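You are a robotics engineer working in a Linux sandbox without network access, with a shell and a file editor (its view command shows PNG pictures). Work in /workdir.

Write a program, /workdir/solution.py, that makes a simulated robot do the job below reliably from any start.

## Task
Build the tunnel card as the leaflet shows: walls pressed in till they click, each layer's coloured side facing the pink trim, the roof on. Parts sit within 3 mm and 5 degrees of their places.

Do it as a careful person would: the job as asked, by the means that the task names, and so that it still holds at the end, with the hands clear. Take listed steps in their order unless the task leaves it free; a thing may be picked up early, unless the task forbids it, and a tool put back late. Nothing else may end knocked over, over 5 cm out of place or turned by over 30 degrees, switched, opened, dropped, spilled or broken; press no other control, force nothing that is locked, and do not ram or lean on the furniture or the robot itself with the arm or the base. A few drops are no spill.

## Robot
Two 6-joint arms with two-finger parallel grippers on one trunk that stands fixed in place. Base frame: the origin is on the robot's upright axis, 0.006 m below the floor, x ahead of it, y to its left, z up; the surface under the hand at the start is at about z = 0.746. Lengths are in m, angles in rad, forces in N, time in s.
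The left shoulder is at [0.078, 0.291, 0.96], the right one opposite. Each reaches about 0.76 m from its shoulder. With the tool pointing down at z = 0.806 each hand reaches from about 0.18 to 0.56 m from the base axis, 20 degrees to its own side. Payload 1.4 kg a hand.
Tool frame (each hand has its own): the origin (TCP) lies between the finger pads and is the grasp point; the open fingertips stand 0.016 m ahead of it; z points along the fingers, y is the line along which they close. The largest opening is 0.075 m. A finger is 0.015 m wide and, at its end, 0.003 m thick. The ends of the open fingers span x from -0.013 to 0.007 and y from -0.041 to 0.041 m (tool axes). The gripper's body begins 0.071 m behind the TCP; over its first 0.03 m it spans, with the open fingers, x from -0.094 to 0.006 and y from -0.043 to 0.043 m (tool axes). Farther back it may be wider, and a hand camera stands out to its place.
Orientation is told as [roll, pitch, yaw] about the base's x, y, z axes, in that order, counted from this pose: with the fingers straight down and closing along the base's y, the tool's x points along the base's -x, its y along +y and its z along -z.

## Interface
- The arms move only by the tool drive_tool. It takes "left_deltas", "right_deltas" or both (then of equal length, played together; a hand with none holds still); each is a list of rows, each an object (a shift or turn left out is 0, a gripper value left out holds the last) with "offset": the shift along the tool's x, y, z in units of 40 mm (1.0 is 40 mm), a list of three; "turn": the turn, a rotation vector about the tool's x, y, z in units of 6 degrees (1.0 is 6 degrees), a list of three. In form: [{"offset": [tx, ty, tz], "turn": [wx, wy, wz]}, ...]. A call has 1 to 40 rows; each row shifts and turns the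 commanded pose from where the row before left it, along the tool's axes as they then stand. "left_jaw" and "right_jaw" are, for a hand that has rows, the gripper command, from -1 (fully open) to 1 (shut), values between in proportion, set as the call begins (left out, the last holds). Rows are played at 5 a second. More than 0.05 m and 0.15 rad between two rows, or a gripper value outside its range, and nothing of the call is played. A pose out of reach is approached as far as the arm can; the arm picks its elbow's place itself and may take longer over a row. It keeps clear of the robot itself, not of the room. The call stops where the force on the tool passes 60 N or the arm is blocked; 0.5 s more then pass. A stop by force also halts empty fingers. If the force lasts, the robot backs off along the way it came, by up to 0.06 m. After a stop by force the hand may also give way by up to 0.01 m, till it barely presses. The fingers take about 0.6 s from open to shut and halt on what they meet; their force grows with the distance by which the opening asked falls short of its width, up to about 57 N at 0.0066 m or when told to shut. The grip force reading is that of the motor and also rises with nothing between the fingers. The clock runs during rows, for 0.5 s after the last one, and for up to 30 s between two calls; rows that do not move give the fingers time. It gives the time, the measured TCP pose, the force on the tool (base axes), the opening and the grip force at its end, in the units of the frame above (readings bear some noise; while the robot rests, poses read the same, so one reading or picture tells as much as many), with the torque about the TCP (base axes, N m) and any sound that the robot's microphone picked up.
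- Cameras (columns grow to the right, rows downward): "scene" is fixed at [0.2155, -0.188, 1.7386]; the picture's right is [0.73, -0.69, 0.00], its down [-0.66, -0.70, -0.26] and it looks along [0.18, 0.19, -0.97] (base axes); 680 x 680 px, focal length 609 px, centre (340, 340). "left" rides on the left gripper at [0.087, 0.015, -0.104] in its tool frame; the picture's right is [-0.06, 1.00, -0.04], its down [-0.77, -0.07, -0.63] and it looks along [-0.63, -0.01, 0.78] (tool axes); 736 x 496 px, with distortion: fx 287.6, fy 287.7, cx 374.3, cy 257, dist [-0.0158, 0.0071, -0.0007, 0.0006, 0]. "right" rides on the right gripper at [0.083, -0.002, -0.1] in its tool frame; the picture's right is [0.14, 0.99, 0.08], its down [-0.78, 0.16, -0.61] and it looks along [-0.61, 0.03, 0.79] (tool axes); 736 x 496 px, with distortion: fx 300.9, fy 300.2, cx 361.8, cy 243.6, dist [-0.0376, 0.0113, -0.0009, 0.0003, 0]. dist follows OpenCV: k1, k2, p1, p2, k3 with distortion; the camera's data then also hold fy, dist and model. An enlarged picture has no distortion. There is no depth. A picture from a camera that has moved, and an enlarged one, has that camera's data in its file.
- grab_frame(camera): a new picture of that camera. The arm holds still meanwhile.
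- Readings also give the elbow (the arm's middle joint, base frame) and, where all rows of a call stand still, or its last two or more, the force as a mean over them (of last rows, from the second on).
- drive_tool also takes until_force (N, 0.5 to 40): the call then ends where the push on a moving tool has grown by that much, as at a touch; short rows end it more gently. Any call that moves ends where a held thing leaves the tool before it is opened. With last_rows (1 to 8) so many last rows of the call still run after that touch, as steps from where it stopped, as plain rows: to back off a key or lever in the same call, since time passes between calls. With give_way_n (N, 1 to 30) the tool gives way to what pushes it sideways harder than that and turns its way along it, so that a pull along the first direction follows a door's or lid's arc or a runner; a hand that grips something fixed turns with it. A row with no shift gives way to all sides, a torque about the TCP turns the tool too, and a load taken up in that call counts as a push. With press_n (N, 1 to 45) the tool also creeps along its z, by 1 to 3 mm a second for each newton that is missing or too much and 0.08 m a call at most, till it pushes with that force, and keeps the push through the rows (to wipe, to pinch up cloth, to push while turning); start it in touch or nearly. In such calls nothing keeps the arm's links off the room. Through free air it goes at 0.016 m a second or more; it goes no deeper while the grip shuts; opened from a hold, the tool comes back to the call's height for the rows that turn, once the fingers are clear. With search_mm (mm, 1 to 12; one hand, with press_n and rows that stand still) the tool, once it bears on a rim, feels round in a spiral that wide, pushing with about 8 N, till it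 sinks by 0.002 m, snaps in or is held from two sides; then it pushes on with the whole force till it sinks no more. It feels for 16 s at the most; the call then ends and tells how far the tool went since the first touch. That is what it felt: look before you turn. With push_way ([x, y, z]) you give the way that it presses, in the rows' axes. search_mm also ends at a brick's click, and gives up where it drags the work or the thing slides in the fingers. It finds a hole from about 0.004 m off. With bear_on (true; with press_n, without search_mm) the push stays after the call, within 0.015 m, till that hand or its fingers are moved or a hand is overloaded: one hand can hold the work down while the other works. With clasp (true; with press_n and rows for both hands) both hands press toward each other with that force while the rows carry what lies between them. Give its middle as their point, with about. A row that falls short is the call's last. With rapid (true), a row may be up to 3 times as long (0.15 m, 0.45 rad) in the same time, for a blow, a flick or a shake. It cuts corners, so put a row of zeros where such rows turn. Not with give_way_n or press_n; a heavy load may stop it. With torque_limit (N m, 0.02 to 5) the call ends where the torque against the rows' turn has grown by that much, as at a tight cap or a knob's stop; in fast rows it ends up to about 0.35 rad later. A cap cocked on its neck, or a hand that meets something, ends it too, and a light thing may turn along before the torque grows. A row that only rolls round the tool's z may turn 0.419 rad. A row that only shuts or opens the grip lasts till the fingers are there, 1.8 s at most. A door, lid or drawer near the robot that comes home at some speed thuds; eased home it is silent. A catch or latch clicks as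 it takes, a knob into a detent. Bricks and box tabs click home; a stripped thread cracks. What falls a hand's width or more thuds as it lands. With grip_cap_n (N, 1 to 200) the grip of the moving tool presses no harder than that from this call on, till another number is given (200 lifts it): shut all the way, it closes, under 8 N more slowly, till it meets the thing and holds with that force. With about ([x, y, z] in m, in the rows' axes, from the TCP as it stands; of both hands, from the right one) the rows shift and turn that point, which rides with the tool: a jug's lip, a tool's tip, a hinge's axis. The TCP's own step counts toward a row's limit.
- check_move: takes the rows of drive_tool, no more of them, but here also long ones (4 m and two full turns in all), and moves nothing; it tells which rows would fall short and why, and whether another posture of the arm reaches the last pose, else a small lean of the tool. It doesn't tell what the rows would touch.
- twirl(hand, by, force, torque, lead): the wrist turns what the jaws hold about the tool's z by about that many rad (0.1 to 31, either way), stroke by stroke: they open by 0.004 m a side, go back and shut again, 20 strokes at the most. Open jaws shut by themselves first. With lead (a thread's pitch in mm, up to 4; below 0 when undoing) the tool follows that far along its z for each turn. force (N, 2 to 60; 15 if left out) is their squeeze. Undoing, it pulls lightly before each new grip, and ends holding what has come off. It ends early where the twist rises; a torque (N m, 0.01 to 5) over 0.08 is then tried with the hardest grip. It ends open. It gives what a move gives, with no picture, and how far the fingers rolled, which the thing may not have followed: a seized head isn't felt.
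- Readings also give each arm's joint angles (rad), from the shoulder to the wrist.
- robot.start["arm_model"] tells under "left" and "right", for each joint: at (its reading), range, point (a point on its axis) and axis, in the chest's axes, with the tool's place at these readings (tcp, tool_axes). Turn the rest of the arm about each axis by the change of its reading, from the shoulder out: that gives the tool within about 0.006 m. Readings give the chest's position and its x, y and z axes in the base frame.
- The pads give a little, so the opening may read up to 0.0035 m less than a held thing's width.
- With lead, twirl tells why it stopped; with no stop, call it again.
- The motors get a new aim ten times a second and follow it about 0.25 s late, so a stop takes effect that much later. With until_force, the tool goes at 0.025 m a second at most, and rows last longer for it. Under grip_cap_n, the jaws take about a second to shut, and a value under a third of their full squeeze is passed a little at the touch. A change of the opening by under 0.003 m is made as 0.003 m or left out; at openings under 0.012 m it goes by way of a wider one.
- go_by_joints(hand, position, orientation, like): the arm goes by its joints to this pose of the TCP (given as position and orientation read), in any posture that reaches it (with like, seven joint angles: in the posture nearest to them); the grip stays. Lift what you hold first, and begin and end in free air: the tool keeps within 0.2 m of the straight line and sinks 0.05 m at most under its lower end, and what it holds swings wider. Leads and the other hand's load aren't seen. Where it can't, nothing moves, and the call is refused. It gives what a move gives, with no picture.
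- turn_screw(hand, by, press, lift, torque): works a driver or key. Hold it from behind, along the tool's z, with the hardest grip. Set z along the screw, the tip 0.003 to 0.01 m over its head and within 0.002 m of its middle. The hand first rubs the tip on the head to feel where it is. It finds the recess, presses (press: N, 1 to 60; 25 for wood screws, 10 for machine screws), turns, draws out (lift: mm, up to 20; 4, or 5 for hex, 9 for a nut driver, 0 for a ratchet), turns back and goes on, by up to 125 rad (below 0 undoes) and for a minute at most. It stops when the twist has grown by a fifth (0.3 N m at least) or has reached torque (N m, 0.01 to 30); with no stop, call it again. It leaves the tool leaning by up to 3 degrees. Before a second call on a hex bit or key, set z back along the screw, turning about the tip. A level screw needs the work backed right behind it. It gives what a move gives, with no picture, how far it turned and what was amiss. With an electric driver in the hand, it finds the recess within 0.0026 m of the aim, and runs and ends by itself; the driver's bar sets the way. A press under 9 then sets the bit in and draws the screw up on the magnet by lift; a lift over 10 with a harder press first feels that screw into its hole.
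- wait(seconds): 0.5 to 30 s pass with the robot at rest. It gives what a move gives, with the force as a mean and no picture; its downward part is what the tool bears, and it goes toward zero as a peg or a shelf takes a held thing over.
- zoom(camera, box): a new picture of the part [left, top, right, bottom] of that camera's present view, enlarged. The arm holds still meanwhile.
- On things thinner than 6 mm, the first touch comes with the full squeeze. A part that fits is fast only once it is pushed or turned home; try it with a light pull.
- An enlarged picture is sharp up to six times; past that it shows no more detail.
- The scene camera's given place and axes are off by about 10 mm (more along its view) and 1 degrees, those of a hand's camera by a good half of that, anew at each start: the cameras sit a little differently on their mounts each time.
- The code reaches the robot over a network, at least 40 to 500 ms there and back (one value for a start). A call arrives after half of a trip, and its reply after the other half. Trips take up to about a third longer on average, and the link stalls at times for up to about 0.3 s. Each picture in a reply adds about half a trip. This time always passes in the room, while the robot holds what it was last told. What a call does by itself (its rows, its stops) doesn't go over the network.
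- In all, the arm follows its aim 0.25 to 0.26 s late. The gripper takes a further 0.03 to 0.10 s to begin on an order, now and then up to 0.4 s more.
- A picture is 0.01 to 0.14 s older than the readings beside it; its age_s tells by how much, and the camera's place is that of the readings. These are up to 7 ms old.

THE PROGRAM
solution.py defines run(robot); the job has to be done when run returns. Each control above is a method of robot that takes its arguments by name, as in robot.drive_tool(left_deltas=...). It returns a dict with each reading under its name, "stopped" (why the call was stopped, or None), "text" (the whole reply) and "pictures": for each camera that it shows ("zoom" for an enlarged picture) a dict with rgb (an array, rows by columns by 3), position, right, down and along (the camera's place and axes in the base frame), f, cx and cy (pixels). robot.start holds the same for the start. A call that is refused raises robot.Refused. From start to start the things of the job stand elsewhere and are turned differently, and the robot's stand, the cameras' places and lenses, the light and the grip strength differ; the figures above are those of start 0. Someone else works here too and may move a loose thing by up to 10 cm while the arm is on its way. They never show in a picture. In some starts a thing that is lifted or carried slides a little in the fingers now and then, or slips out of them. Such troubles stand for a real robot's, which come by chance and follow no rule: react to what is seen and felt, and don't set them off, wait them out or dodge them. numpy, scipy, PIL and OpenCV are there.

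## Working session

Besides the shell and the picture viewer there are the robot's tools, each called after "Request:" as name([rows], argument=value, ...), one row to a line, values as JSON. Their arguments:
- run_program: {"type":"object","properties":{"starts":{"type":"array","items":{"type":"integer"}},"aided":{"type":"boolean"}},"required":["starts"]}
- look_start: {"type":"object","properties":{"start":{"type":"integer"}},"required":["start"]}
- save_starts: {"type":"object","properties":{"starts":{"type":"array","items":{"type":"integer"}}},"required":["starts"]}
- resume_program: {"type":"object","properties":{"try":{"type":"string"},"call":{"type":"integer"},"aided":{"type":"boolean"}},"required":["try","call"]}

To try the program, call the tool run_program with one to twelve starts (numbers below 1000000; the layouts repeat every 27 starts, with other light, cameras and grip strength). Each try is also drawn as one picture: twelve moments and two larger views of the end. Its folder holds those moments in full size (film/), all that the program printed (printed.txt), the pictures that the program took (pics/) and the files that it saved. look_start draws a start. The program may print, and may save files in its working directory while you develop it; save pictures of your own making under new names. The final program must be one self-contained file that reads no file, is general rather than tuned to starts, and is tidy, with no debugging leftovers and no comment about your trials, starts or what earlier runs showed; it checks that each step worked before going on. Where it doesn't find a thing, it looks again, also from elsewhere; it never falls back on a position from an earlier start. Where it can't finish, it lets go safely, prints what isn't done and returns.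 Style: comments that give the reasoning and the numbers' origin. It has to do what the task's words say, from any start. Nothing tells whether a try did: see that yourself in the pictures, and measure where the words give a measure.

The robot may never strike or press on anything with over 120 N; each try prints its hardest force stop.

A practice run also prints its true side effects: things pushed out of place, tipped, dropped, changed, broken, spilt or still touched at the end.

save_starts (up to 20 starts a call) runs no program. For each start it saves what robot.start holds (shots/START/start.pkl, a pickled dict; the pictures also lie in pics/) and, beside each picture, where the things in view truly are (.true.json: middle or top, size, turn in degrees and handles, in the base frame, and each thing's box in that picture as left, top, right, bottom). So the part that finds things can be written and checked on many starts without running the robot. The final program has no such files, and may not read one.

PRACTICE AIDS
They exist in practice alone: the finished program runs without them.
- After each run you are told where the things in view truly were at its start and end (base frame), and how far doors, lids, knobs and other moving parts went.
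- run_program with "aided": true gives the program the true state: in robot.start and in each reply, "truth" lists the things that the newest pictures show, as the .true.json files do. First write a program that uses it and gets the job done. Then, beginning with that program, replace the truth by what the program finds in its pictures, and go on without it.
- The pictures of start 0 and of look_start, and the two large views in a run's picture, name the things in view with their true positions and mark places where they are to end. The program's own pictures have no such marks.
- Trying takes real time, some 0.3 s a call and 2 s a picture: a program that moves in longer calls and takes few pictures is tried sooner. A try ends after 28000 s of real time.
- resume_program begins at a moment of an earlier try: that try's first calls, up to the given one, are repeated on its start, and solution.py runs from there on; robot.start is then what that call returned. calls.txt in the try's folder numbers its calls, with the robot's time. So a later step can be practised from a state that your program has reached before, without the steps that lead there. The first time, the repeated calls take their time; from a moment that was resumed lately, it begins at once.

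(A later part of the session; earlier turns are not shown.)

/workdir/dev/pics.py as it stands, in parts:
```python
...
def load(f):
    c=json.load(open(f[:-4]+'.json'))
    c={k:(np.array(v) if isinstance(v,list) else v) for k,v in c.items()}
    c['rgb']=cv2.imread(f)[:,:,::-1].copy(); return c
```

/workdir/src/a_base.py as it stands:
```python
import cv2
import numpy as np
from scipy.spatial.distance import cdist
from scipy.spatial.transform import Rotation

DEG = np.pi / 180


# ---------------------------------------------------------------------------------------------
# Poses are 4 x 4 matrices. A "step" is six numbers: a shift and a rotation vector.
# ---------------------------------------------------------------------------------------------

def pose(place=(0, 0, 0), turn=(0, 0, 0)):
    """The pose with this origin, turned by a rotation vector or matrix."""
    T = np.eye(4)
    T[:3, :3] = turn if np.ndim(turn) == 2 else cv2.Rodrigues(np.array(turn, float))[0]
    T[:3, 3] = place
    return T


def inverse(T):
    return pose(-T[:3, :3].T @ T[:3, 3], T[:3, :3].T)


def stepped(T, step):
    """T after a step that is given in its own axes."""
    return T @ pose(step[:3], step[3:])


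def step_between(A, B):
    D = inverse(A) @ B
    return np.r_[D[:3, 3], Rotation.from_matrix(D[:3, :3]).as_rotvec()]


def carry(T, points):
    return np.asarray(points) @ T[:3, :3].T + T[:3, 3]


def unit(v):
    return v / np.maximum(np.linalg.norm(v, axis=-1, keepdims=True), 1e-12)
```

```bash
cd /workdir && cat src/d_vision.py
```

```text
# ---------------------------------------------------------------------------------------------
# Seeing. The parts' edges are laid over the pictures and the poses of parts and cameras are
# adjusted till they agree. The board is the reference, so no reading of the arms enters.
# ---------------------------------------------------------------------------------------------

class Body:
    """Something with a pose on the board, and with what is expected of that pose."""

    def __init__(self, T, shape=None, name=""):
        self.shape, self.name = shape, name
        self.expect(T, 5, 3)

    def expect(self, T, mm, degrees):
        """Start from T, which may be off by so much along and about the body's own axes."""
        self.T = self.expected = T
        self.slack = np.r_[np.broadcast_to(mm, 3), np.broadcast_to(degrees, 3) * DEG]


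class Picture:
    """A picture freed of its distortion."""

    def __init__(self, data):
        rgb, self.f = data["rgb"], np.array([data["f"], data.get("fy", data["f"])])
        self.centre = np.array([data["cx"], data["cy"]]) - 0.5      # counted from pixel middles
        self.size = np.array(rgb.shape[1::-1])
        self.usable = np.zeros(rgb.shape[:2], np.uint8)
        self.usable[4:-4, 4:-4] = 1
        if data.get("dist") is not None:
            K = np.diag([*self.f, 1.0])
            K[:2, 2] = self.centre
            u, v = cv2.initUndistortRectifyMap(K, np.array(data["dist"], float), None, K,
                                               tuple(self.size), cv2.CV_32F)
            rgb = cv2.remap(rgb, u, v, cv2.INTER_CUBIC, borderMode=cv2.BORDER_REPLICATE)
            self.usable &= cv2.remap(self.usable, u, v, cv2.INTER_NEAREST)
        self.rgb = cv2.GaussianBlur(rgb.astype(np.float32), (0, 0), 0.6)
        self.edge_maps = {}
        self.src = data.get("src")  # DEV

    def project(self, p):
        return p[..., :2] / np.maximum(p[..., 2:], 5) * self.f + self.centre

    def pixel(self, uv):
        """Row and column; what lies outside falls on the rim, which is never usable."""
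        uv = np.clip(uv + 0.5, 0, self.size - 1).astype(np.intp)
        return uv[..., 1], uv[..., 0]

    def cover(self, centres, radii):
        """Leave out where these balls (camera axes) are seen: the robot is in the way there."""
        ahead = centres[:, 2] > radii + 15
        centres, radii = centres[ahead], radii[ahead]
        sizes = self.f[0] * (radii + 2) * np.linalg.norm(centres, axis=1) / centres[:, 2] ** 2
        for (u, v), size in zip(self.project(centres), sizes):
            cv2.circle(self.usable, (int(u), int(v)), int(size), 0, -1)

    def edge_map(self, blur):
        """For eight directions, how near each pixel is to a clear edge across that direction."""
        if blur not in self.edge_maps:
            smooth = cv2.GaussianBlur(self.rgb, (0, 0), 0.8)
            gx, gy = (cv2.Sobel(smooth, cv2.CV_32F, *d, scale=1 / 8) for d in ((1, 0), (0, 1)))
            a, b = (gx * gx - gy * gy).sum(2), (2 * gx * gy).sum(2)
            power = np.hypot(a, b)
            layers = []
            for angle in np.arange(8) * np.pi / 4:
                along = np.maximum((a * np.cos(angle) + b * np.sin(angle)) / (power + 60), 0)
                near = cv2.dilate(np.float32(along ** 2 * self.usable), np.ones((blur | 1,) * 2))
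                layers.append(cv2.GaussianBlur(near, (0, 0), blur / 2))
            layers = np.stack(layers, 2)
            self.edge_maps[blur] = (layers - 0.5 * layers.mean(2, keepdims=True)) \
                * self.usable[..., None]
        return self.edge_maps[blur]


class View(Body):
    """A camera at one place (x right, y down, z ahead) with the pictures taken from there."""

    def __init__(self, T, pictures):
        super().__init__(T)
        self.pictures = pictures


def hidden(points, eye, bodies):
    """Which points (board axes) have one of the bodies between them and the eye."""
    ray = unit(eye - points)
    result = np.zeros(len(points), bool)
    for body in bodies:
        p = carry(inverse(body.T), points)[:, None]
        d = 1 / (ray @ body.T[:3, :3] + 1e-9)[:, None]
        a = (body.shape.boxes[:, :3] + 0.05 - p) * d
        b = (body.shape.boxes[:, 3:] - 0.05 - p) * d
        enter, leave = np.minimum(a, b).max(2), np.maximum(a, b).min(2)
        short = enter < np.linalg.norm(eye - points, axis=1)[:, None]
        result |= ((enter < leave) & (leave > 0) & short).any(1)
    return result


def edge_points(body, view, picture, bodies, gap=7):
    """Points every few pixels on the body's visible edges: place in the body's axes, the
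    edge's normal in the picture, and the edge's number."""
    e = body.shape.edges
    M = inverse(view.T) @ body.T
    eye = inverse(M)[:3, 3]
    run = e[:, 3:6] - e[:, :3]
    length = np.linalg.norm(run, axis=1)
    # Points are laid densely in space and then thinned to even gaps in the picture.
    count = np.ceil(length / np.clip(length / 40, 0.6, 2.5)).astype(int)
    which = np.repeat(np.arange(len(e)), count)
    first = np.cumsum(count) - count
    dp = (run / count[:, None])[which]
    p = e[which, :3] + dp * (np.arange(len(which)) - first[which] + 0.5)[:, None]
    pc = carry(M, p)
    uv = picture.project(pc)
    duv = picture.project(carry(M, p + dp / 2)) - picture.project(carry(M, p - dp / 2))
    pixels = np.minimum(np.linalg.norm(duv, axis=1), 50)
    gone = np.cumsum(pixels)
    gone -= (gone - pixels)[first][which]
    left = gone[first + count - 1][which] - gone
    gaps = gap * (1 + 1.5 * e[which, 12])
    keep = np.floor((gone - left) / 2 / gaps) > np.floor(((gone - left) / 2 - pixels) / gaps)
    keep &= (np.minimum(gone - pixels / 2, left + pixels / 2) > 1.5) & (pc[:, 2] > 20)
    keep &= picture.usable[picture.pixel(uv)] > 0
    p, duv, which = p[keep], duv[keep], which[keep]
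    sight = unit(eye - p)
    keep = np.maximum((sight * e[which, 6:9]).sum(1), (sight * e[which, 9:12]).sum(1)) > 0.03
    keep[keep] = ~hidden(carry(body.T, p[keep]), view.T[:3, 3], bodies)
    return p[keep], unit(duv[keep, ::-1] * [1, -1]), which[keep]


def find_edges(picture, uv, normal, line, reach):
    """How far along its normal the picture's edge lies from each point, and how clear it is."""
    s = np.arange(-reach - 4, reach + 4.1, 0.5)
    along = normal[:, ::-1] * [-1, 1]
    profile = 0
    for side in (-1.3, 0, 1.3):
        at = uv + along * side * (1 + line[:, None])
        at = np.float32(at[:, None] + normal[:, None] * s[:, None])
        profile += cv2.remap(picture.rgb, at[..., 0], at[..., 1], cv2.INTER_CUBIC,
                             borderMode=cv2.BORDER_REPLICATE) / 3
    # An edge is a step in colour; a grid line is brighter than both its sides.
    step = np.linalg.norm(profile[:, 6:-2] - profile[:, 2:-6], axis=2) / 2
    grey = profile.mean(2)
    ridge = 2 * (grey[:, 4:-4] - (grey[:, :-8] + grey[:, 8:]) / 2)
    ridge = np.where(np.abs(grey[:, :-8] - grey[:, 8:]) < 20, ridge, 0)
    strength, s = np.where(line[:, None] > 0, ridge, step), s[5:-5]
    before, here, after = strength[:, :-2], strength[:, 1:-1], strength[:, 2:]
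    clear = np.maximum(here, 0) ** 2 / (here ** 2 + 8 ** 2)
    merit = (here >= before) * (here > after) * clear * np.maximum(here, 0) ** 0.3
    best = np.arange(len(uv)), (merit * np.exp(-(s / reach) ** 2)).argmax(1)
    before, here, after = before[best], here[best], after[best]
    shift = s[best[1]] + 0.25 * (after - before) / np.maximum(2 * here - before - after, 1e-3)
    return shift, clear[best] * (merit[best] > 0)


def match(body, view, picture, points, reach):
    """Offsets (px) of the picture's edges from these points, their clearness, and how they
    change with a step of the body and with one of the camera."""
    p, normal, which = points
    M = inverse(view.T) @ body.T
    pc = carry(M, p)
    shift, clear = find_edges(picture, picture.project(pc), normal,
                              body.shape.edges[which, 12], reach)
    g = normal * picture.f / pc[:, 2:]
    g = np.c_[g, -(g * pc[:, :2]).sum(1) / pc[:, 2]]
    gb = g @ M[:3, :3]
    return shift, clear, np.c_[gb, np.cross(p, gb)], -np.c_[g, np.cross(pc, g)]


def fit(views, bodies, matched, free, reaches=(6, 4, 2.5, 1.5)):
    """Adjust the poses of the free bodies and views till the edges of the matched bodies lie
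    on those in the pictures. Gives, for each matched body, the share of its edges found."""
    slot = {b: slice(6 * i, 6 * i + 6) for i, b in enumerate(free)}
    for reach in reaches:
        groups = [(b, v, pic, edge_points(b, v, pic, bodies))
                  for b in matched for v in views for pic in v.pictures]
        for _ in range(2):
            rows, shifts, clears, owners = [np.zeros((0, 6 * len(free)))], [[]], [[]], []
            for body, view, picture, points in groups:
                if len(points[0]):
                    shift, clear, by_body, by_view = match(body, view, picture, points, reach)
                    rows.append(np.zeros((len(shift), 6 * len(free))))
                    for thing, change in ((body, by_body), (view, by_view)):
                        if thing in slot:
                            rows[-1][:, slot[thing]] = change
                    shifts.append(shift)
                    clears.append(clear)
                    owners += [None if line else body for line in body.shape.edges[points[2], 12]]
            J, shift, clear = np.vstack(rows), np.concatenate(shifts), np.concatenate(clears)
            hold = np.concatenate([[]] + [b.slack for b in free]) ** -2.0
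            back = np.concatenate([[]] + [step_between(b.T, b.expected) for b in free])
            step = np.zeros(len(hold))
            # Far-off matches lose their say. Neighbouring points err alike, so each one is
            # counted as good to a pixel only.
            for width in np.array([1, 0.7, 0.5, 0.4, 0.4]) * reach:
                weight = clear / (1 + ((shift - J @ step) / width) ** 2) ** 2
                step = np.linalg.solve(J.T @ (J * weight[:, None]) + np.diag(hold),
                                       J.T @ (weight * shift) + hold * back)
            for body in free:
                body.T = stepped(body.T, step[slot[body]])
    found = (np.abs(shift - J @ step) < 1) & (clear > 0.3)
    owners = np.array(owners, object)
    return {b: found[owners == b].sum() / ((owners == b).sum() + 5) for b in matched}


def colours(picture):
    """Hue (degrees) and saturation (0 to 1) of each pixel."""
    hsv = cv2.cvtColor(cv2.GaussianBlur(picture.rgb, (0, 0), 1) + 4, cv2.COLOR_RGB2HSV)
    return hsv[..., 0], hsv[..., 1]


def place_by_colour(view, bodies, mm, degrees, random):
    """A first rough pose of a camera that may be far off: try many poses of the board, keep
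    those that lay its blue top and pink trim best on these colours, and narrow in on them."""
    picture = view.pictures[0]
    hue, saturation = colours(picture)
    blue = (np.abs(hue - 224) < 24) * np.clip((saturation - 0.17) / 0.1, 0, 1)
    pink = (np.abs((hue + 20) % 360 - 180) > 155) * np.clip((saturation - 0.25) / 0.15, 0, 1)
    maps = np.float32(np.dstack([2 * blue - 1, 2 * pink - 1]) * picture.usable[..., None])
    x, y = (g.ravel() for g in np.meshgrid(np.arange(-175, 176, 17.5), np.arange(-385, 386, 17.5)))
    on_board = (np.abs(x) < 150) & (np.abs(y) < 360)
    on_base = (np.abs(x - 2) < 42) & (np.abs(y) < 78)
    tops = bodies[0].shape.boxes
    tops = np.c_[(tops[:, :2] + tops[:, 3:5]) / 2, tops[:, 5]]
    trim = [(-31, y, 12) for y in range(-63, 64, 7)]
    points = np.r_[np.c_[x, y, 12 * on_base], tops, trim]
    # The base, the holders and the trim are small but they alone fix the board's long axis.
    weight = np.r_[np.where(on_base, -3, 2 * on_board - 1), [-2] * len(tops), [3] * len(trim)]
    channel = np.r_[[0] * (len(x) + len(tops)), [1] * len(trim)]
    start, mean = inverse(view.T), np.zeros(6)
    spread = np.diag(np.r_[np.broadcast_to(mm, 3), np.broadcast_to(degrees, 3) * DEG] ** 2)
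    for blur in (9, 7, 5, 4, 3, 3, 2, 2, 2, 1.5, 1.5, 1.5):
        seen = ~hidden(points, view.T[:3, 3], bodies)
        steps = random.multivariate_normal(mean, spread, 3000 if blur > 6 else 700)
        turns = start[:3, :3] @ Rotation.from_rotvec(steps[:, 3:]).as_matrix()
        p = points[seen] @ turns.transpose(0, 2, 1) + carry(start, steps[:, :3])[:, None]
        value = cv2.GaussianBlur(maps, (0, 0), blur)[(*picture.pixel(picture.project(p)),
                                                      channel[seen])]
        best = steps[np.argsort(value @ weight[seen])[-40:]]
        spread = 1.5 * np.cov(best.T) + 0.2 * np.outer(best.mean(0) - mean, best.mean(0) - mean)
        mean = best.mean(0)
        view.T = inverse(stepped(start, mean))


def edge_scores(body, views, bodies, poses, blur, most=160):
    """How well the body's edges, as now visible, would lie on edges at each of these poses."""
    total, count = np.zeros(len(poses)), 1
    for view in views:
        picture = view.pictures[0]
        p, normal, _ = edge_points(body, view, picture, bodies, gap=4)
        p, normal = p[::len(p) // most + 1], normal[::len(p) // most + 1]
        way = np.rint(np.arctan2(normal[:, 1], normal[:, 0]) / np.pi * 8).astype(int) % 8
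        M = np.float32(inverse(view.T) @ poses)
        at = picture.project(np.float32(p) @ M[:, :3, :3].transpose(0, 2, 1) + M[:, None, :3, 3])
        total += picture.edge_map(blur)[(*picture.pixel(at), way)].sum(1)
        count += len(p)
    return total / count


def search(body, views, bodies, random, blurs=(8, 6, 4, 3, 2, 2)):
    """Move the body to where its edges fit best within its slack: for errors too large for fit."""
    mean, spread = np.zeros(6), np.diag(body.slack ** 2)
    for blur in blurs:
        steps = random.multivariate_normal(mean, spread, 1500)
        poses = np.tile(np.eye(4), (len(steps), 1, 1))
        poses[:, :3, :3] = Rotation.from_rotvec(steps[:, 3:]).as_matrix()
        poses[:, :3, 3] = steps[:, :3]
        score = edge_scores(body, views, bodies, body.expected @ poses, blur)
        best = steps[np.argsort(score - 0.002 * ((steps / body.slack) ** 2).sum(1))[-40:]]
        mean, spread = best.mean(0), 1.7 * np.cov(best.T)
        body.T = stepped(body.expected, best[-1])
```

```bash
cd /workdir && cat src/e_arm.py
```

```text
# ---------------------------------------------------------------------------------------------
# The arms. Their readings are off by degrees, so each picture of the board from a hand is also
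# used to learn where that arm truly is for given readings.
# ---------------------------------------------------------------------------------------------

class Trouble(Exception):
    """A step did not work; the state of things has to be looked at anew."""


# The chain of robot.start["arm_model"], with the upper arm upright, the forearm level and the
# tool pointing down (mm, in the arm's own plane).
SQUARE = np.array([0, 0, 90, 90, 90, 0]) * DEG
PIVOTS = np.array([(60, 0, 919), (80, 0, 960), (80, 0, 1224), (325, 0, 1284), (325, 0, 1210),
                   (325, 0, 1175)], float)
TOOL_DOWN = np.diag([-1.0, 1.0, -1.0])
UPPER_ARM, FOREARM, FOREARM_RISE = 264, np.hypot(245, 60), np.arctan2(60, 245)
# Rough places and masses (kg) of the links, and the sag (rad per N m) that their weight causes.
LINKS = np.array([(80, 0, 1090, 1.4), (210, 0, 1270, 1), (345, 0, 1240, 0.45),
                  (325, 0, 1190, 0.35), (325, 0, 1130, 0.6)])
SAG = np.array([0, 1, 0.7, 8, 13, 0]) / 1000


def hand_balls(opening):
    """Balls (x, y, z, radius; tool axes, true mm) that fill out the fingers and the gripper."""
    balls = []
    for z in (15, 11, 7, 2, -4, -11, -20, -30, -40):
        r = np.interp(z, (-44, -12, 16), (21.5, 8, 2.8)) / 2
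        back = np.interp(z, (-45, -35, -20, 16), (-94, -65, -43, -7))
        for x in np.linspace(back + r, 6 - r, int((6 - back) / (2 * r + 2)) + 1):
            balls += [(x, side * (opening / 2 + r), z, r) for side in (-1, 1)]
    wide = max(43, opening / 2 + 24) - 13
    balls += [(x, y, -63, 15) for x in np.linspace(-81, -7, 5) for y in np.linspace(-wide, wide, 5)]
    return np.array(balls + [(-44, 0, z, 31) for z in (-95, -120, -145)] + [(-84, 0, -88, 17)])


class Arm:
    """One arm. Tool poses that go in and out are true poses in board axes."""

    def __init__(self, cell, name):
        self.cell, self.name = cell, name
        self.side = 1 if name == "left" else -1
        self.axes = np.array([(0, 0, -self.side), (0, 1, 0), (0, 1, 0), (0, 1, 0),
                              (self.side, 0, 0), (0, 0, self.side)], float)
        self.limits = np.delete(cell.robot.start["arm_model"][name]["range"], 2, 0)
        self.mount = inverse(self.reading()) @ camera_pose(cell.robot.start["pictures"][name])
        # Learnt errors: of the arm's foot, the joints' zeros, their sag, and the tool.
        self.errors = np.zeros((4, 6))
        self.rest = np.zeros(6)         # what these leave unexplained in the latest picture
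        self.held, self.grip = None, None

    # ----- geometry

    def chain(self, q):
        """The tool's pose (robot's base frame, mm) and each link's motion for joint angles."""
        T, links = pose((0, 300 * self.side, 0)), []
        for pivot, axis, angle in zip(PIVOTS, self.axes, q - SQUARE):
            R = cv2.Rodrigues(axis * angle)[0]
            T = T @ pose(pivot - R @ pivot, R)
            links.append(T)
        links = np.array(links)
        pivots = np.einsum("nij,nj->ni", links[:, :3, :3], PIVOTS) + links[:, :3, 3]
        axes = np.einsum("nij,nj->ni", links[:, :3, :3], self.axes)
        masses = np.einsum("nij,nj->ni", links[1:, :3, :3], LINKS[:, :3]) + links[1:, :3, 3]
        levers = masses[None] - pivots[:, None]
        turning = levers[..., 0] * axes[:, 1:2] - levers[..., 1] * axes[:, :1]
        loads = np.triu(turning, -1) @ LINKS[:, 3] * 9.81e-3
        return T @ pose((281, 0, 1043.7), TOOL_DOWN), pivots, axes, loads

    def solve(self, T):
        """Joint angles (elbow up) for a tool pose, and the millimetres of reach to spare."""
        wrist = carry(T, (-44, 0, -166.3)) - (60, 300 * self.side, 960)
        heading = np.arctan2(wrist[1], wrist[0])
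        out = np.array([np.cos(heading), np.sin(heading), 0])
        x, y, z = T[:3, :3].T
        lean, pitch = np.arcsin(z[1] * out[0] - z[0] * out[1]), np.arctan2(z @ out, -z[2])
        r, h = wrist @ out - 20 - 74 * np.sin(pitch), wrist[2] + 74 * np.cos(pitch)
        bend = (r * r + h * h - UPPER_ARM ** 2 - FOREARM ** 2) / (2 * UPPER_ARM * FOREARM)
        bend = np.arccos(np.clip(bend, -1, 1))
        lift = np.arctan2(r, h) - np.arctan2(FOREARM * np.sin(bend),
                                             UPPER_ARM + FOREARM * np.cos(bend))
        inward = -out * np.cos(pitch) - UP * np.sin(pitch)
        q = [-self.side * heading, lift, bend + FOREARM_RISE,
             np.pi - pitch - lift - bend - FOREARM_RISE, np.pi / 2 + self.side * lean,
             self.side * np.arctan2(y @ inward, x @ inward)]
        return np.array(q), UPPER_ARM + FOREARM - np.hypot(r, h)

    def reading(self):
        state = self.cell.state
        R = Rotation.from_euler("xyz", state[self.name + "_orientation"]).as_matrix()
        return pose(np.array(state[self.name + "_position"]) * 1000, R @ TOOL_DOWN)

    def opening(self):
        return self.cell.state[self.name + "_opening"] * 1000

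    def foot(self):
        """The robot's base frame as this arm has it, in board axes and true millimetres."""
        shoulder = pose((60, 300 * self.side, 960))
        return stepped(self.cell.stand @ shoulder, self.errors[0]) @ inverse(shoulder)

    def joint_errors(self, q):
        return self.errors[1] + (SAG + self.errors[2]) * self.chain(q)[3]

    def tool(self):
        """Where the tool is now."""
        q = self.solve(self.reading())[0]
        T = self.foot() @ self.chain(q + self.joint_errors(q))[0]
        return scaled(stepped(T, self.errors[3] + self.rest), 1 / self.cell.scale)

    def joints_for(self, T):
        """The joint readings at which the tool is at T, and how freely the arm gets there: the
        reach to spare in mm, where a joint 0.01 rad from its limit counts as 1.5 mm."""
        T = scaled(T, self.cell.scale) @ inverse(stepped(np.eye(4), self.errors[3] + self.rest))
        q, spare = self.solve(inverse(self.foot()) @ T)
        q = q - self.joint_errors(q - self.errors[1])
        return q, min(spare, 150 * np.r_[q - self.limits[:, 0], self.limits[:, 1] - q].min())

    def camera(self, T=None):
        return (self.tool() if T is None else T) @ scaled(self.mount, 1 / self.cell.scale)

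    def balls(self, T=None, opening=None):
        """Centres and radii of balls that fill out hand, camera and arm with the tool at T."""
        T = self.tool() if T is None else T
        housing = carry(self.mount, (0, 0, -13))
        stalk = np.linspace((-15, 0, housing[2]), housing, 7)
        hand = np.r_[hand_balls(self.opening() if opening is None else opening),
                     np.c_[stalk, [7] * 6 + [19]]] / self.cell.scale
        pivots = self.chain(self.joints_for(T)[0])[1]
        limbs = np.r_[np.linspace(*pivots[1:3], 6), np.linspace(*pivots[2:4], 7), pivots[4:5]]
        return (np.r_[carry(T, hand[:, :3]), carry(self.foot(), limbs) / self.cell.scale],
                np.r_[hand[:, 3], [45] * 13, 60])

    # ----- moving

    def drive(self, rows, opening=None, **options):
        if opening is not None:
            options[self.name + "_jaw"] = float(np.clip(1 - opening / 37.5, -1, 1))
        options[self.name + "_deltas"] = rows
        return self.cell.note(self.cell.robot.drive_tool(**options))

    def set_jaws(self, opening, **options):
        self.drive([{}] * 4, opening, **options)

    def follow(self, poses, pace=30, **options):
        """Drive the tool through these poses, at so many mm a row (or 4 mrad for each mm)."""
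        rows, at, last = [], self.reading(), self.tool()
        for goal in poses:
            for T in between(last, goal, pace):
                aim = self.chain(self.joints_for(T)[0])[0]
                step = step_between(at, aim)
                rows.append({"offset": (step[:3] / 40).tolist(),
                             "turn": (step[3:] / (6 * DEG)).tolist()})
                at = aim
            last = goal
        for first in range(0, len(rows), 39):
            stopped = self.drive(rows[first:first + 39] + [{}], **options)["stopped"]
            if stopped:
                return stopped
        return None

    def move(self, *poses, pace=30, **options):
        stopped = self.follow(poses, pace, **options)
        if stopped:
            raise Trouble(f"the {self.name} arm was stopped: {stopped}")

    def settle(self, T, within=1.0, tries=4):
        """The soft joints stop short or go too far, so what is left is driven again."""
        for _ in range(tries):
            step = step_between(self.tool(), T)
            if np.linalg.norm(step * [1, 1, 1, 60, 60, 60]) < within:
                return
            self.move(stepped(self.tool(), 0.8 * step))


def between(A, B, pace):
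    """Poses on the straight way from A to B, B included."""
    step = step_between(A, B)
    count = int(max(np.linalg.norm(step[:3]), 250 * np.linalg.norm(step[3:])) / pace) + 1
    return [stepped(A, step * (i + 1) / count) for i in range(count)]


def scaled(T, factor):
    return pose(T[:3, 3] * factor, T[:3, :3])


def shifted(T, by):
    return pose(T[:3, 3] + by, T[:3, :3])


def camera_pose(data):
    R = Rotation.from_matrix(np.c_[data["right"], data["down"], data["along"]]).as_matrix()
    return pose(np.array(data["position"]) * 1000, R)


def pointing(tilt, towards, flip=False):
    """Tool axes with the fingers tilted from straight down towards a compass direction (degrees
    from x). The camera trails below the fingers, or with flip it rides above them."""
    R = Rotation.from_euler("ZY", (towards, -tilt), degrees=True).as_matrix() @ TOOL_DOWN
    return R * [-1, -1, 1] if flip else R
```

```bash
cd /workdir && cat src/f_cell.py; cat dev/log.py dev/common.py dev/truth.py dev/pics.py
```

```text
class Cell:
    """The robot and what it knows of the board and the things on it."""

    def __init__(self, robot):
        self.robot, self.state = robot, robot.start
        self.random = np.random.default_rng(0)
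        # Till it is seen, the board is taken to lie in the middle of both arms' reach.
        self.stand, self.scale = inverse(pose((460, 0, 750))), 0.96
        self.arms = [Arm(self, "left"), Arm(self, "right")]
        self.board = Body(np.eye(4), board_shape(), "board")
        self.parts = []
        self.sightings = []             # (arm, joint readings, its camera's pose as seen)
        self.sounds = []

    def note(self, reply):
        self.state = reply
        for arm in self.arms:
            if arm.held:
                arm.held.T = arm.tool() @ arm.grip
        return reply

    def other(self, arm):
        return self.arms[arm is self.arms[0]]

    def bodies(self):
        return [self.board] + self.parts

    # ----- learning the arms' errors

    def calibrate(self):
        """Fit the board's place, the kit's size and both arms' errors to all sightings."""
        # How large each may be: the board lies level; the joints' zeros are off by degrees.
        arm_slack = [3, 3, 3, .006, .006, .006, .02, .02, .02, .05, .05, .05,
                     1e-6, .001, .001, .004, .004, 1e-6, 1, 1, 1, .005, .005, .005]
        slack = np.r_[0.05, 300, 300, 30, 0.002, 0.002, 0.3, arm_slack, arm_slack]
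        noise = np.array([0.6, 0.6, 0.6, 0.003, 0.003, 0.003])
        for _ in range(2):
            J, misses = (np.array(x) / noise[:, None] for x in
                         zip(*(self.sighting_error(*s) for s in self.sightings)))
            level = Rotation.from_matrix(self.stand[:3, :3]).as_rotvec()[:2]
            now = np.r_[self.scale - 0.96, 0, 0, self.stand[2, 3] + 750, level, 0,
                        np.ravel([arm.errors for arm in self.arms])]
            weight = np.ones(len(J))
            for _ in range(4):
                A, b = (J * weight[:, None, None]).reshape(-1, len(slack)), misses.ravel()
                step = np.linalg.solve(A.T @ J.reshape(A.shape) + np.diag(slack ** -2),
                                       A.T @ b - now / slack ** 2)
                weight = 1 / (1 + ((misses[..., 0] - J @ step) ** 2).mean(1) / 4)
            self.scale += step[0]
            self.stand = stepped(np.eye(4), step[1:7]) @ self.stand
            for arm, change in zip(self.arms, step[7:].reshape(2, 4, 6)):
                arm.errors += change

    def sighting_error(self, arm, q, camera):
        """How the modelled tool moves with each unknown, and how far it is from the seen one."""
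        def motion(frame):
            R = frame[:3, :3]
            return np.block([[R, np.cross(R.T, T[:3, 3] - frame[:3, 3]).T], [np.zeros((3, 3)), R]])
        foot = arm.foot()
        T, pivots, axes, loads = arm.chain(q + arm.joint_errors(q))
        T, pivots, axes = stepped(foot @ T, arm.errors[3]), carry(foot, pivots), axes @ foot[:3, :3].T
        joints = np.r_[np.cross(axes, T[:3, 3] - pivots).T, axes.T]
        own = np.c_[motion(foot @ pose((60, 300 * arm.side, 960))), joints, joints * loads, motion(T)]
        J = np.c_[np.r_[-camera[:3, 3], 0, 0, 0], motion(np.eye(4)),
                  own * (arm is self.arms[0]), own * (arm is self.arms[1])]
        step = step_between(T, scaled(camera, self.scale) @ inverse(arm.mount))
        return J, (step.reshape(2, 3) @ T[:3, :3].T).reshape(6, 1)

    def learn(self, arm, view):
        """Take in where a picture has shown the arm's camera to be."""
        q = arm.solve(arm.reading())[0]
        self.sightings = [s for s in self.sightings
                          if s[0] is not arm or np.abs(s[1] - q).max() > 0.05]
        self.sightings.append((arm, q, view.T))
        kept = self.other(arm).camera()
        self.calibrate()
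        self.pin(arm, view.T)
        if any(s[0] is not arm for s in self.sightings):
            self.pin(self.other(arm), kept)

    def pin(self, arm, camera):
        arm.rest = np.zeros(6)
        seen = scaled(camera, self.scale) @ inverse(arm.mount)
        arm.rest = step_between(scaled(arm.tool(), self.scale), seen)

    # ----- pictures

    def prepared(self, data, T):
        picture = Picture(data)
        for arm in self.arms:
            centres, radii = arm.balls()
            picture.cover(carry(inverse(T), centres), radii)
        return picture

    def photograph(self, name, T):
        return View(T, [self.prepared(self.robot.grab_frame(camera=name)["pictures"][name], T)])

    def enlarge(self, name, view, points):
        """Add an enlarged picture of the place of these points to a view, if that gains anything."""
        whole = view.pictures[0]
        uv = np.clip(whole.project(carry(inverse(view.T), points)), 0, whole.size)
        share = max(((np.ptp(uv, axis=0) + 20) / whole.size).max(), 1 / 5)
        if share < 0.8:
            half = whole.size * share / 2
            middle = np.clip((uv.min(0) + uv.max(0)) / 2, half, whole.size - half)
            box = [int(v) for v in (*(middle - half), *(middle + half))]
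            data = self.robot.zoom(camera=name, box=box)["pictures"]["zoom"]
            view.pictures.append(self.prepared(data, view.T))

    def find_board(self, view, mm, degrees, tries=3):
        """Place a camera whose pose is only roughly known. Gives the share of edges found."""
        start, results = view.T, []
        for _ in range(tries):
            view.T = start
            place_by_colour(view, self.bodies(), mm, degrees, self.random)
            view.expect(view.T, 20, 5)
            found = fit([view], self.bodies(), [self.board], [view], (9, 6, 4, 2.5, 1.5))
            results.append((found[self.board], view.T))
        found, view.T = max(results, key=lambda result: result[0])
        return found

    def glance(self, arm):
        """A picture from a hand, with its camera placed by the board in it."""
        view = self.photograph(arm.name, arm.camera())
        practised = sum(s[0] is arm for s in self.sightings) >= 4
        view.expect(view.T, 3, 0.7)
        if practised:
            found = fit([view], self.bodies(), [self.board], [view])[self.board]
        else:
            found = self.find_board(view, (25, 25, 15), 3)
        LOG('glance', arm.name, found, step_between(arm.camera(), view.T) / [1, 1, 1, DEG, DEG, DEG], self.scale)  # DEV
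        if found > 0.45:
            self.learn(arm, view)
        else:
            view.T = arm.camera()
        return view

    def calibrate_mount(self, arm):
        """The camera's given place is some millimetres off; the fingers in its picture tell how."""
        view = View(np.eye(4), [Picture(self.robot.grab_frame(camera=arm.name)["pictures"][arm.name])])
        fingers = Body(np.eye(4), finger_shape(arm.opening()))
        fingers.expect(inverse(arm.mount), 6, 0.6)
        search(fingers, [view], [], self.random)
        found = fit([view], [], [fingers], [fingers], (4, 3, 2, 1.5))[fingers]
        LOG('mount', arm.name, found, step_between(fingers.expected, fingers.T) / [1, 1, 1, DEG, DEG, DEG])  # DEV
        if found > 0.75:
            arm.mount = inverse(fingers.T)
        return found > 0.75

    # ----- keeping clear

    def clearance(self, arm, T, opening=None, ignore=(), beside=None, grip=None):
        """The least gap between the hand at T, with what it holds, and all else. The other arm,
        given as balls, is kept 15 mm farther off than things are."""
        centres, radii = arm.balls(T, opening)
        if grip is not None:
            part, G = grip
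            hull = carry(T @ G, part.shape.hull)
            centres, radii = np.r_[centres, hull], np.r_[radii, np.zeros(len(hull))]
            ignore = (*ignore, part)
        x, z = centres[:, 0], centres[:, 2]
        # The leaflet stands at least 15 mm behind the board and leans back by over 25 degrees.
        gaps = [z - radii, (165 - x) * 0.9 + z * 0.42 - radii]
        for body in self.bodies():
            if body not in ignore:
                p, boxes = carry(inverse(body.T), centres)[:, None], body.shape.boxes
                outside = np.maximum(np.maximum(boxes[:, :3] - p, p - boxes[:, 3:]), 0)
                gaps.append(np.sqrt((outside ** 2).sum(2).min(1)) - radii)
        if beside is not None:
            gaps.append((cdist(centres, beside[0]) - beside[1]).min(1) - radii - 15)
        return np.min(gaps)

    def travel(self, arm, goal, opening=None):
        """Move to a pose by a way that is in reach and clear of everything."""
        start, beside = arm.tool(), self.other(arm).balls()
        grip = (arm.held, arm.grip) if arm.held else None
        widths = [arm.opening()] + ([] if opening is None else [opening])

        def room(T):
            return min(self.clearance(arm, T, w, beside=beside, grip=grip) for w in widths)

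        # 12 mm are kept on the way, and less only close to an end that itself has less.
        ends = [(T[:3, 3], room(T), arm.joints_for(T)[1]) for T in (start, goal)]

        def free(A, B):
            for T in between(A, B, 10):
                need = min(12, *(gap - 1 + 0.12 * np.linalg.norm(T[:3, 3] - p) for p, gap, _ in ends))
                if arm.joints_for(T)[1] < min(4, *(e[2] - 1 for e in ends)) or room(T) < need:
                    return False
            return True

        for way in self.ways(arm, start, goal):
            if all(free(A, B) for A, B in zip([start] + way, way + [goal])):
                LOG('travel', arm.name, len(way), goal[:3, 3])  # DEV
                return arm.move(*way, goal, pace=18 if arm.held else 30, opening=opening)
        raise Trouble(f"no free way for the {arm.name} arm")

    def ways(self, arm, start, goal):
        """Poses to pass on the way: none, then over the top, then ever wider detours."""
        yield []
        low = max(start[2, 3], goal[2, 3])
        for back in (0, 40, 80):
            for z in low + np.array([0, 20, 45, 80, 120]):
                yield [shifted(T, (-back, 0, z - T[2, 3])) for T in (start, goal)]
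        q = (arm.joints_for(start)[0] + arm.joints_for(goal)[0]) / 2
        middle = scaled(arm.foot() @ arm.chain(q)[0], 1 / self.scale)
        for spread in np.linspace(0, 1, 150):
            a, b, c = self.random.normal((-30, 20 * arm.side, 50), 50, (3, 3)) * spread
            yield [shifted(start, a * [0.4, 0.4, 1]), shifted(middle, 1.5 * b),
                   shifted(goal, c * [0.4, 0.4, 1])]
import pickle, time, traceback
np.set_printoptions(precision=2, suppress=True, linewidth=250)
DEV = dict(calls=0, t=0.0, n=0)
def LOG(*a):
    with open('log.txt', 'a') as f:
        print('%d %.0fs' % (DEV['calls'], DEV['t']), *[round(float(x), 3) if isinstance(x, (float, np.floating)) else x for x in a], file=f)
def SIX(T): return step_between(np.eye(4), T) / [1, 1, 1, DEG, DEG, DEG]
def SNAP(tag, views, bodies):
    DEV['n'] += 1
    with open('snaps.pkl', 'ab') as f:
        pickle.dump(dict(tag=tag, call=DEV['calls'], views=[(v.T, [(getattr(p, 'src', None), np.packbits(p.usable)) for p in v.pictures]) for v in views], bodies=[(b.name, b.T) for b in bodies]), f)
class Spy:
    def __init__(s, robot): s.r = robot; s.start = robot.start; s.Refused = robot.Refused
    def __getattr__(s, name):
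        def call(**k):
            DEV['calls'] += 1
            o = getattr(s.r, name)(**k)
            DEV['t'] = o.get('time', DEV['t'])
            for c, d in o.get('pictures', {}).items(): d['src'] = '%03d_%s' % (DEV['calls'], c)
            if name not in ('zoom', 'grab_frame'):
                extra = [l for l in o['text'].split('\n') if not l.startswith(('time', 'left_', 'right_', 'chest', 'left joints', 'right joints'))]
                if extra or o['stopped']: LOG('  TEXT', extra, o['stopped'])
            with open('calls.pkl', 'ab') as f: pickle.dump((DEV['calls'], name, k, {a: b for a, b in o.items() if a != 'pictures'}), f)
            return o
        return call
import sys,glob,pickle,json,re,time
sys.path.insert(0,'/workdir/dev')
import numpy as np, cv2
np.set_printoptions(precision=2,suppress=True,linewidth=200)
from pics import load
def src(g,*names):
    for n in names: exec(compile(open('/workdir/'+n).read(),n,'exec'),g)
def overlay(g,view,bodies,k=0,scale=1,dots=True):
    pic=view.pictures[k]; im=np.clip(pic.rgb[:,:,::-1],0,255).astype(np.uint8).copy()
    im[pic.usable==0,2]=np.minimum(im[pic.usable==0,2].astype(int)+40,255)
    im=cv2.resize(im,None,fx=scale,fy=scale,interpolation=cv2.INTER_CUBIC if scale>1 else cv2.INTER_AREA)
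    for b in bodies:
        pts=g['edge_points'](b,view,pic,bodies)
        if not len(pts[0]): continue
        uv=pic.project(g['carry'](g['inverse'](view.T)@b.T,pts[0])); sh,cl,_,_=g['match'](b,view,pic,pts,1.5)
        for p,s,c in zip(uv,sh,cl):
            cv2.circle(im,tuple(np.int32(((p+.5)*scale-.5)*16)),14,(0,255,0) if abs(s)<1 and c>.3 else (0,0,255),-1,cv2.LINE_AA,4)
    return im
def tile(ims,cols,out='/workdir/m.png'):
    H=max(i.shape[0] for i in ims);W=max(i.shape[1] for i in ims)
    ims=[np.pad(i,((0,H-i.shape[0]),(0,W-i.shape[1]),(0,0))) for i in ims]
    while len(ims)%cols: ims.append(np.zeros_like(ims[0]))
    cv2.imwrite(out,np.vstack([np.hstack(ims[i:i+cols]) for i in range(0,len(ims),cols)]))
def setup(g):
    src(g,'src/a_base.py','src/b_shapes.py','dev/dims.py','src/d_vision.py','dev/help.py')
import json,numpy as np,pickle
def things(s):
    T={}
    for c in ['scene','left','right']:
        for t in json.load(open(f'/workdir/shots/{s}/pics/000_{c}.true.json'))['things']:
            T[(t['name'],tuple(t['centre']))]=t
    return list(T.values())
def board(T):
    L={t['name'][:3]:t for t in T if 'layer' in t['name']}
    bd=[t for t in T if 'project board' in t['name']]
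    if bd: bd=bd[0]; sc=bd['size'][0]/0.72; c=np.array(bd['centre']); yaw=bd['yaw']
    else:
        yaw=L['pin']['yaw']; sc=np.linalg.norm(np.array(L['pin']['centre'])-L['cre']['centre'])/.38; c=(np.array(L['pin']['centre'])+L['cre']['centre'])/2-[.002,0,0.038]
    return c-[0,0,0.005*sc],np.radians(yaw+90),sc
def start(s): return pickle.load(open(f'/workdir/shots/{s}/start.pkl','rb'))
import json,cv2,numpy as np
def load(f):
    c=json.load(open(f[:-4]+'.json'))
    c={k:(np.array(v) if isinstance(v,list) else v) for k,v in c.items()}
    c['rgb']=cv2.imread(f)[:,:,::-1].copy(); return c
```

View /workdir/start0/pics/000_scene.png

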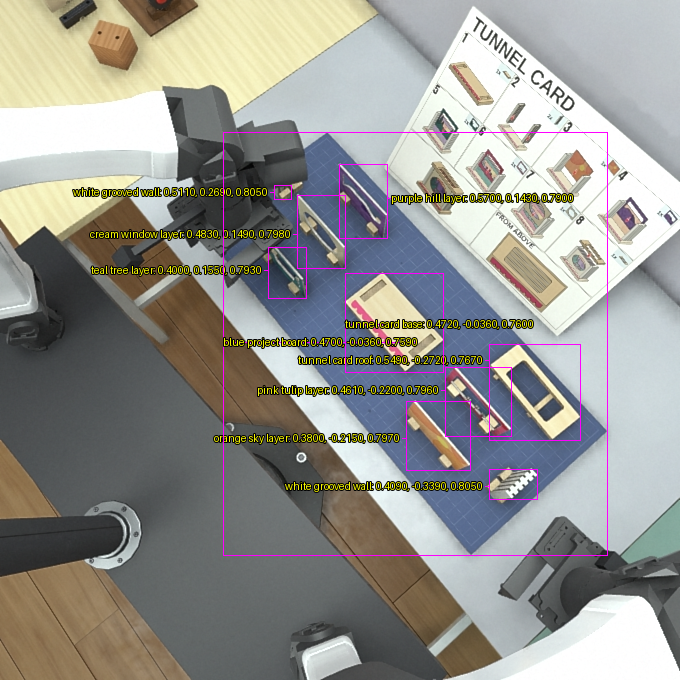

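```bash
cd /workdir && cat tab.txt | head -50; cat dev/exp_head.py; cat dev/plot.py; ls runs; python3 -c "
import json
for t in json.load(open('shots/0/pics/000_scene.true.json'))['things']: print(t)
"
```

```text
0 base [0.472, -0.036, 0.76] [0.152, 0.082, 0.012] -94.0 board [0.47, -0.036, 0.759] [0.701, 0.292, 0.025] -94.0
     cream window l [ -2 185  38] [0.118, 0.003, 0.088] 0.0 1 []
     orange sky lay [ -79 -185   37] [0.118, 0.003, 0.088] 0.0 2 []
     pink tulip lay [   2 -184   36] [0.118, 0.003, 0.088] 0.0 0 []
     purple hill la [ 85 185  30] [0.118, 0.003, 0.088] 0.0 0 []
     teal tree laye [-85 186  33] [0.118, 0.003, 0.088] 0.0 0 []
     tunnel card ro [  93 -230    7] [0.146, 0.057, 0.012] 177.0 0 []
     white grooved  [ 18 307  45] [0.012, 0.049, 0.102] 180.0 0 []
     white grooved  [ -42 -307   45] [0.012, 0.049, 0.102] 180.0 0 []
1 base [0.435, 0.01, 0.746] [0.15, 0.081, 0.012] -92.0 board [0.433, 0.01, 0.745] [0.692, 0.288, 0.025] -92.0
     cream window l [ -3 182  38] [0.116, 0.003, 0.086] 0.0 3 []
     orange sky lay [ -77 -183   37] [0.116, 0.003, 0.086] 0.0 3 []
     pink tulip lay [   3 -183   36] [0.116, 0.003, 0.086] 0.0 0 []
     purple hill la [ 85 182  30] [0.116, 0.003, 0.086] 0.0 0 []
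     teal tree laye [-83 182  32] [0.116, 0.003, 0.086] 0.0 0 []
     tunnel card ro [  78 -217    8] [0.144, 0.057, 0.012] 205.0 0 []
     white grooved  [  9 276  45] [0.012, 0.048, 0.101] 169.0 0 []
     white grooved  [ -40 -303   45] [0.012, 0.048, 0.101] 180.0 0 []
2 base [0.438, -0.04, 0.761] [0.152, 0.082, 0.012] -93.0 board [0.436, -0.04, 0.76] [0.702, 0.292, 0.025] -93.0
     cream window l [  0 185  38] [0.118, 0.003, 0.088] 0.0 3 []
     orange sky lay [ -78 -185   38] [0.118, 0.003, 0.088] 0.0 2 []
     pink tulip lay [   3 -185   36] [0.118, 0.003, 0.088] 0.0 0 []
     purple hill la [ 86 185  30] [0.118, 0.003, 0.088] 0.0 0 []
     teal tree laye [-85 186  33] [0.118, 0.003, 0.088] 0.0 0 []
     tunnel card ro [  90 -215    8] [0.146, 0.058, 0.012] 0.0 0 []
     white grooved  [ 18 306  45] [0.012, 0.049, 0.102] 180.0 0 []
     white grooved  [ -41 -308   45] [0.012, 0.049, 0.102] 180.0 0 []
3 base [0.453, -0.052, 0.755] [0.154, 0.083, 0.012] -84.0 board [0.451, -0.052, 0.754] [0.712, 0.297, 0.026] -84.0
     cream window l [ -1 188  39] [0.12, 0.003, 0.089] 0.0 0 []
     orange sky lay [ -83 -187   39] [0.12, 0.003, 0.089] 0.0 0 []
     pink tulip lay [   1 -187   37] [0.12, 0.003, 0.089] 0.0 0 []
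     purple hill la [ 87 188  31] [0.12, 0.003, 0.089] 0.0 0 []
     teal tree laye [-86 189  34] [0.12, 0.003, 0.089] 0.0 0 []
     tunnel card ro [  91 -218    8] [0.148, 0.058, 0.012] 0.0 0 []
     white grooved  [  4 338  46] [0.012, 0.049, 0.104] 174.0 0 []
     white grooved  [ -44 -311   46] [0.012, 0.049, 0.104] 180.0 0 []
4 base [0.41, -0.033, 0.751] [0.145, 0.078, 0.011] -97.0 board [0.408, -0.033, 0.75] [0.669, 0.279, 0.024] -97.0
     cream window l [ -2 176  37] [0.112, 0.003, 0.084] 0.0 1 []
     orange sky lay [ -74 -177   36] [0.112, 0.003, 0.084] 0.0 1 []
     pink tulip lay [   5 -177   35] [0.112, 0.003, 0.084] 0.0 0 []
     purple hill la [ 80 177  29] [0.112, 0.003, 0.084] 0.0 0 []
     teal tree laye [-82 175  32] [0.112, 0.003, 0.084] 0.0 0 []
     tunnel card le [287  59 120] [0.42, 0.193, 0.265] 2.0 0 []
     tunnel card ro [  88 -204    8] [0.139, 0.055, 0.011] 0.0 0 []
     white grooved  [ 15 292  43] [0.011, 0.046, 0.098] 180.0 0 []
     white grooved  [ -36 -294   43] [0.011, 0.046, 0.098] 180.0 0 []
5 base [0.434, -0.087, 0.754] [0.154, 0.083, 0.012] -87.0 board [0.432, -0.087, 0.753] [0.712, 0.297, 0.026] -87.0
     beech feed blo [-69 777  13] [0.06, 0.054, 0.053] 35.0 0 []
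     black bearing  [-66 861  -5] [0.017, 0.075, 0.017] 4.0 0 []
     black hand whe [ 69 763  30] [0.052, 0.052, 0.019] 1.0 90 []
import pickle,time
class Arm:
    def __init__(s,robot,h,log):
        s.robot=robot;s.h=h;s.K=Kin(robot.start,h);s.P,s.R=pose(robot.start,h);s.log=log;s.o=robot.start
    def q(s): return np.array(s.o[s.h+'_joint angles'])[s.K.idx]
    def rows(s,P,R,n=None):
        d=np.array(P)-s.P; w=Ro.from_matrix(R@s.R.T).as_rotvec()
        n=n or max(1,int(np.ceil(max(np.linalg.norm(d)/0.035,np.linalg.norm(w)/0.12))))
        rows=[]
        for i in range(n):
            rows.append({'offset':list(s.R.T@d/n/0.04),'turn':list(s.R.T@w/n/np.radians(6))})
            s.P=s.P+d/n; s.R=Ro.from_rotvec(w/n).as_matrix()@s.R
        return rows
    def play(s,rows,tag='',jaw=None,**k):
        if jaw is not None: k[s.h+'_jaw']=jaw
        s.o=o=s.robot.drive_tool(**{s.h+'_deltas':rows},**k)
        s.log.append(dict(h=s.h,tag=tag,P=s.P.copy(),R=s.R.copy(),o={a:b for a,b in o.items() if a not in('pictures',)}))
        if o['stopped']: print(tag,o['stopped'])
        return o
    def go(s,P,R,n=None,hold=0,**k): return s.play(s.rows(P,R,n)+[{}]*hold,**k)
def Rz(a): return Ro.from_euler('z',a).as_matrix()
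def side_tool(sg,th,cs=1):
    t=np.radians(th); zt=np.array([0,-sg*np.sin(t),-np.cos(t)]); xt=cs*np.array([0,sg*np.cos(t),-np.sin(t)]); return np.c_[xt,np.cross(zt,xt),zt]
def fwd_tool(th):
    t=np.radians(th); zt=np.array([np.sin(t),0,-np.cos(t)]); xt=np.array([-np.cos(t),0,-np.sin(t)]); return np.c_[xt,np.cross(zt,xt),zt]
def proj(c,P):
    d=np.array(P)-c['position']; z=d@c['along']
    return np.array([c['cx']+c['f']*(d@c['right'])/z, c['cy']+c['f']*(d@c['down'])/z]),z
def zoom_at(robot,cam,c,P,r):
    p,z=proj(c,P); r=r*c['f']/z; H,W=c['rgb'].shape[:2]; ry=r*H/W
    p=np.clip(p,[r,ry],[W-r,H-ry])
    return robot.zoom(camera=cam,box=[int(p[0]-r),int(p[1]-ry),int(p[0]+r),int(p[1]+ry)])
def save(robot,log): pickle.dump((dict((a,b) for a,b in robot.start.items() if a!='pictures'),log),open('log.pkl','wb'))
import cv2,numpy as np
COL=[(200,0,0),(0,0,220),(0,150,0),(0,160,200),(180,0,180),(100,100,100),(200,160,0)]
def plot(panels,out='/workdir/m.png',W=1300,H=150,x=None):
    ims=[]
    for title,series in panels:
        im=np.full((H,W,3),255,np.uint8)
        al=np.concatenate([np.asarray(s,float).ravel() for s in series]); lo,hi=np.nanmin(al),np.nanmax(al)
        if hi-lo<1e-9: hi=lo+1
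        Y=lambda v:int(H-8-(v-lo)/(hi-lo)*(H-16))
        step=10**np.floor(np.log10((hi-lo)/2)); 
        if (hi-lo)/step>10: step*=5
        elif (hi-lo)/step>6: step*=2
        for v in np.arange(np.ceil(lo/step)*step,hi,step):
            cv2.line(im,(50,Y(v)),(W,Y(v)),(225,225,225),1); cv2.putText(im,'%g'%round(v,6),(2,Y(v)+4),0,0.38,(0,0,0),1)
        for k,s in enumerate(series):
            xs=np.arange(len(s)) if x is None else np.asarray(x)
            X=50+(xs-xs[0])/(xs[-1]-xs[0])*(W-55)
            pts=[(int(a),Y(b)) for a,b in zip(X,s) if np.isfinite(b)]
            cv2.polylines(im,[np.array(pts)],False,COL[k%7],1,cv2.LINE_AA)
            for p in pts: cv2.circle(im,p,1,COL[k%7],-1)
        cv2.putText(im,title,(55,14),0,0.5,(0,0,0),1); im[-1]=0; ims.append(im)
    cv2.imwrite(out,np.vstack(ims))
002_start1
004_start5
004_start6
005_start5
005_start6
006_start0
007_start6
008_start3
008_start4
009_start6
{'name': 'orange sky layer', 'centre': [0.38, -0.215, 0.797], 'size': [0.118, 0.003, 0.088], 'yaw': -94.0, 'tilt': 2, 'foot_top_z': [0.753, 0.841], 'box': [406, 401, 470, 470]}
{'name': 'purple hill layer', 'centre': [0.57, 0.143, 0.79], 'size': [0.118, 0.003, 0.088], 'yaw': -94.0, 'tilt': 0, 'foot_top_z': [0.736, 0.845], 'box': [339, 164, 387, 238]}
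{'name': 'teal tree layer', 'centre': [0.4, 0.155, 0.793], 'size': [0.118, 0.003, 0.088], 'yaw': -94.0, 'tilt': 0, 'foot_top_z': [0.74, 0.845], 'box': [268, 247, 306, 298]}
{'name': 'pink tulip layer', 'centre': [0.461, -0.22, 0.796], 'size': [0.118, 0.003, 0.088], 'yaw': -94.0, 'tilt': 0, 'foot_top_z': [0.747, 0.845], 'box': [445, 367, 511, 436]}
{'name': 'cream window layer', 'centre': [0.483, 0.149, 0.798], 'size': [0.118, 0.003, 0.088], 'yaw': -94.0, 'tilt': 1, 'foot_top_z': [0.747, 0.85], 'box': [297, 195, 345, 268]}
{'name': 'tunnel card roof', 'centre': [0.549, -0.272, 0.767], 'size': [0.146, 0.057, 0.012], 'yaw': 83.0, 'tilt': 0, 'foot_top_z': [0.762, 0.773], 'box': [489, 344, 580, 440]}
{'name': 'white grooved wall', 'centre': [0.511, 0.269, 0.805], 'size': [0.012, 0.049, 0.102], 'yaw': 86.0, 'tilt': 0, 'foot_top_z': [0.754, 0.856], 'box': [274, 185, 291, 199]}
{'name': 'white grooved wall', 'centre': [0.409, -0.339, 0.805], 'size': [0.012, 0.049, 0.102], 'yaw': 86.0, 'tilt': 0, 'foot_top_z': [0.754, 0.856], 'box': [489, 469, 537, 499]}
{'name': 'tunnel card base', 'centre': [0.472, -0.036, 0.76], 'size': [0.152, 0.082, 0.012], 'yaw': -94.0, 'tilt': 0, 'foot_top_z': [0.754, 0.765], 'box': [345, 273, 443, 372]}
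{'name': 'blue project board', 'centre': [0.47, -0.036, 0.759], 'size': [0.701, 0.292, 0.025], 'yaw': -94.0, 'tilt': 0, 'foot_top_z': [0.746, 0.771], 'box': [223, 132, 607, 555]}
```

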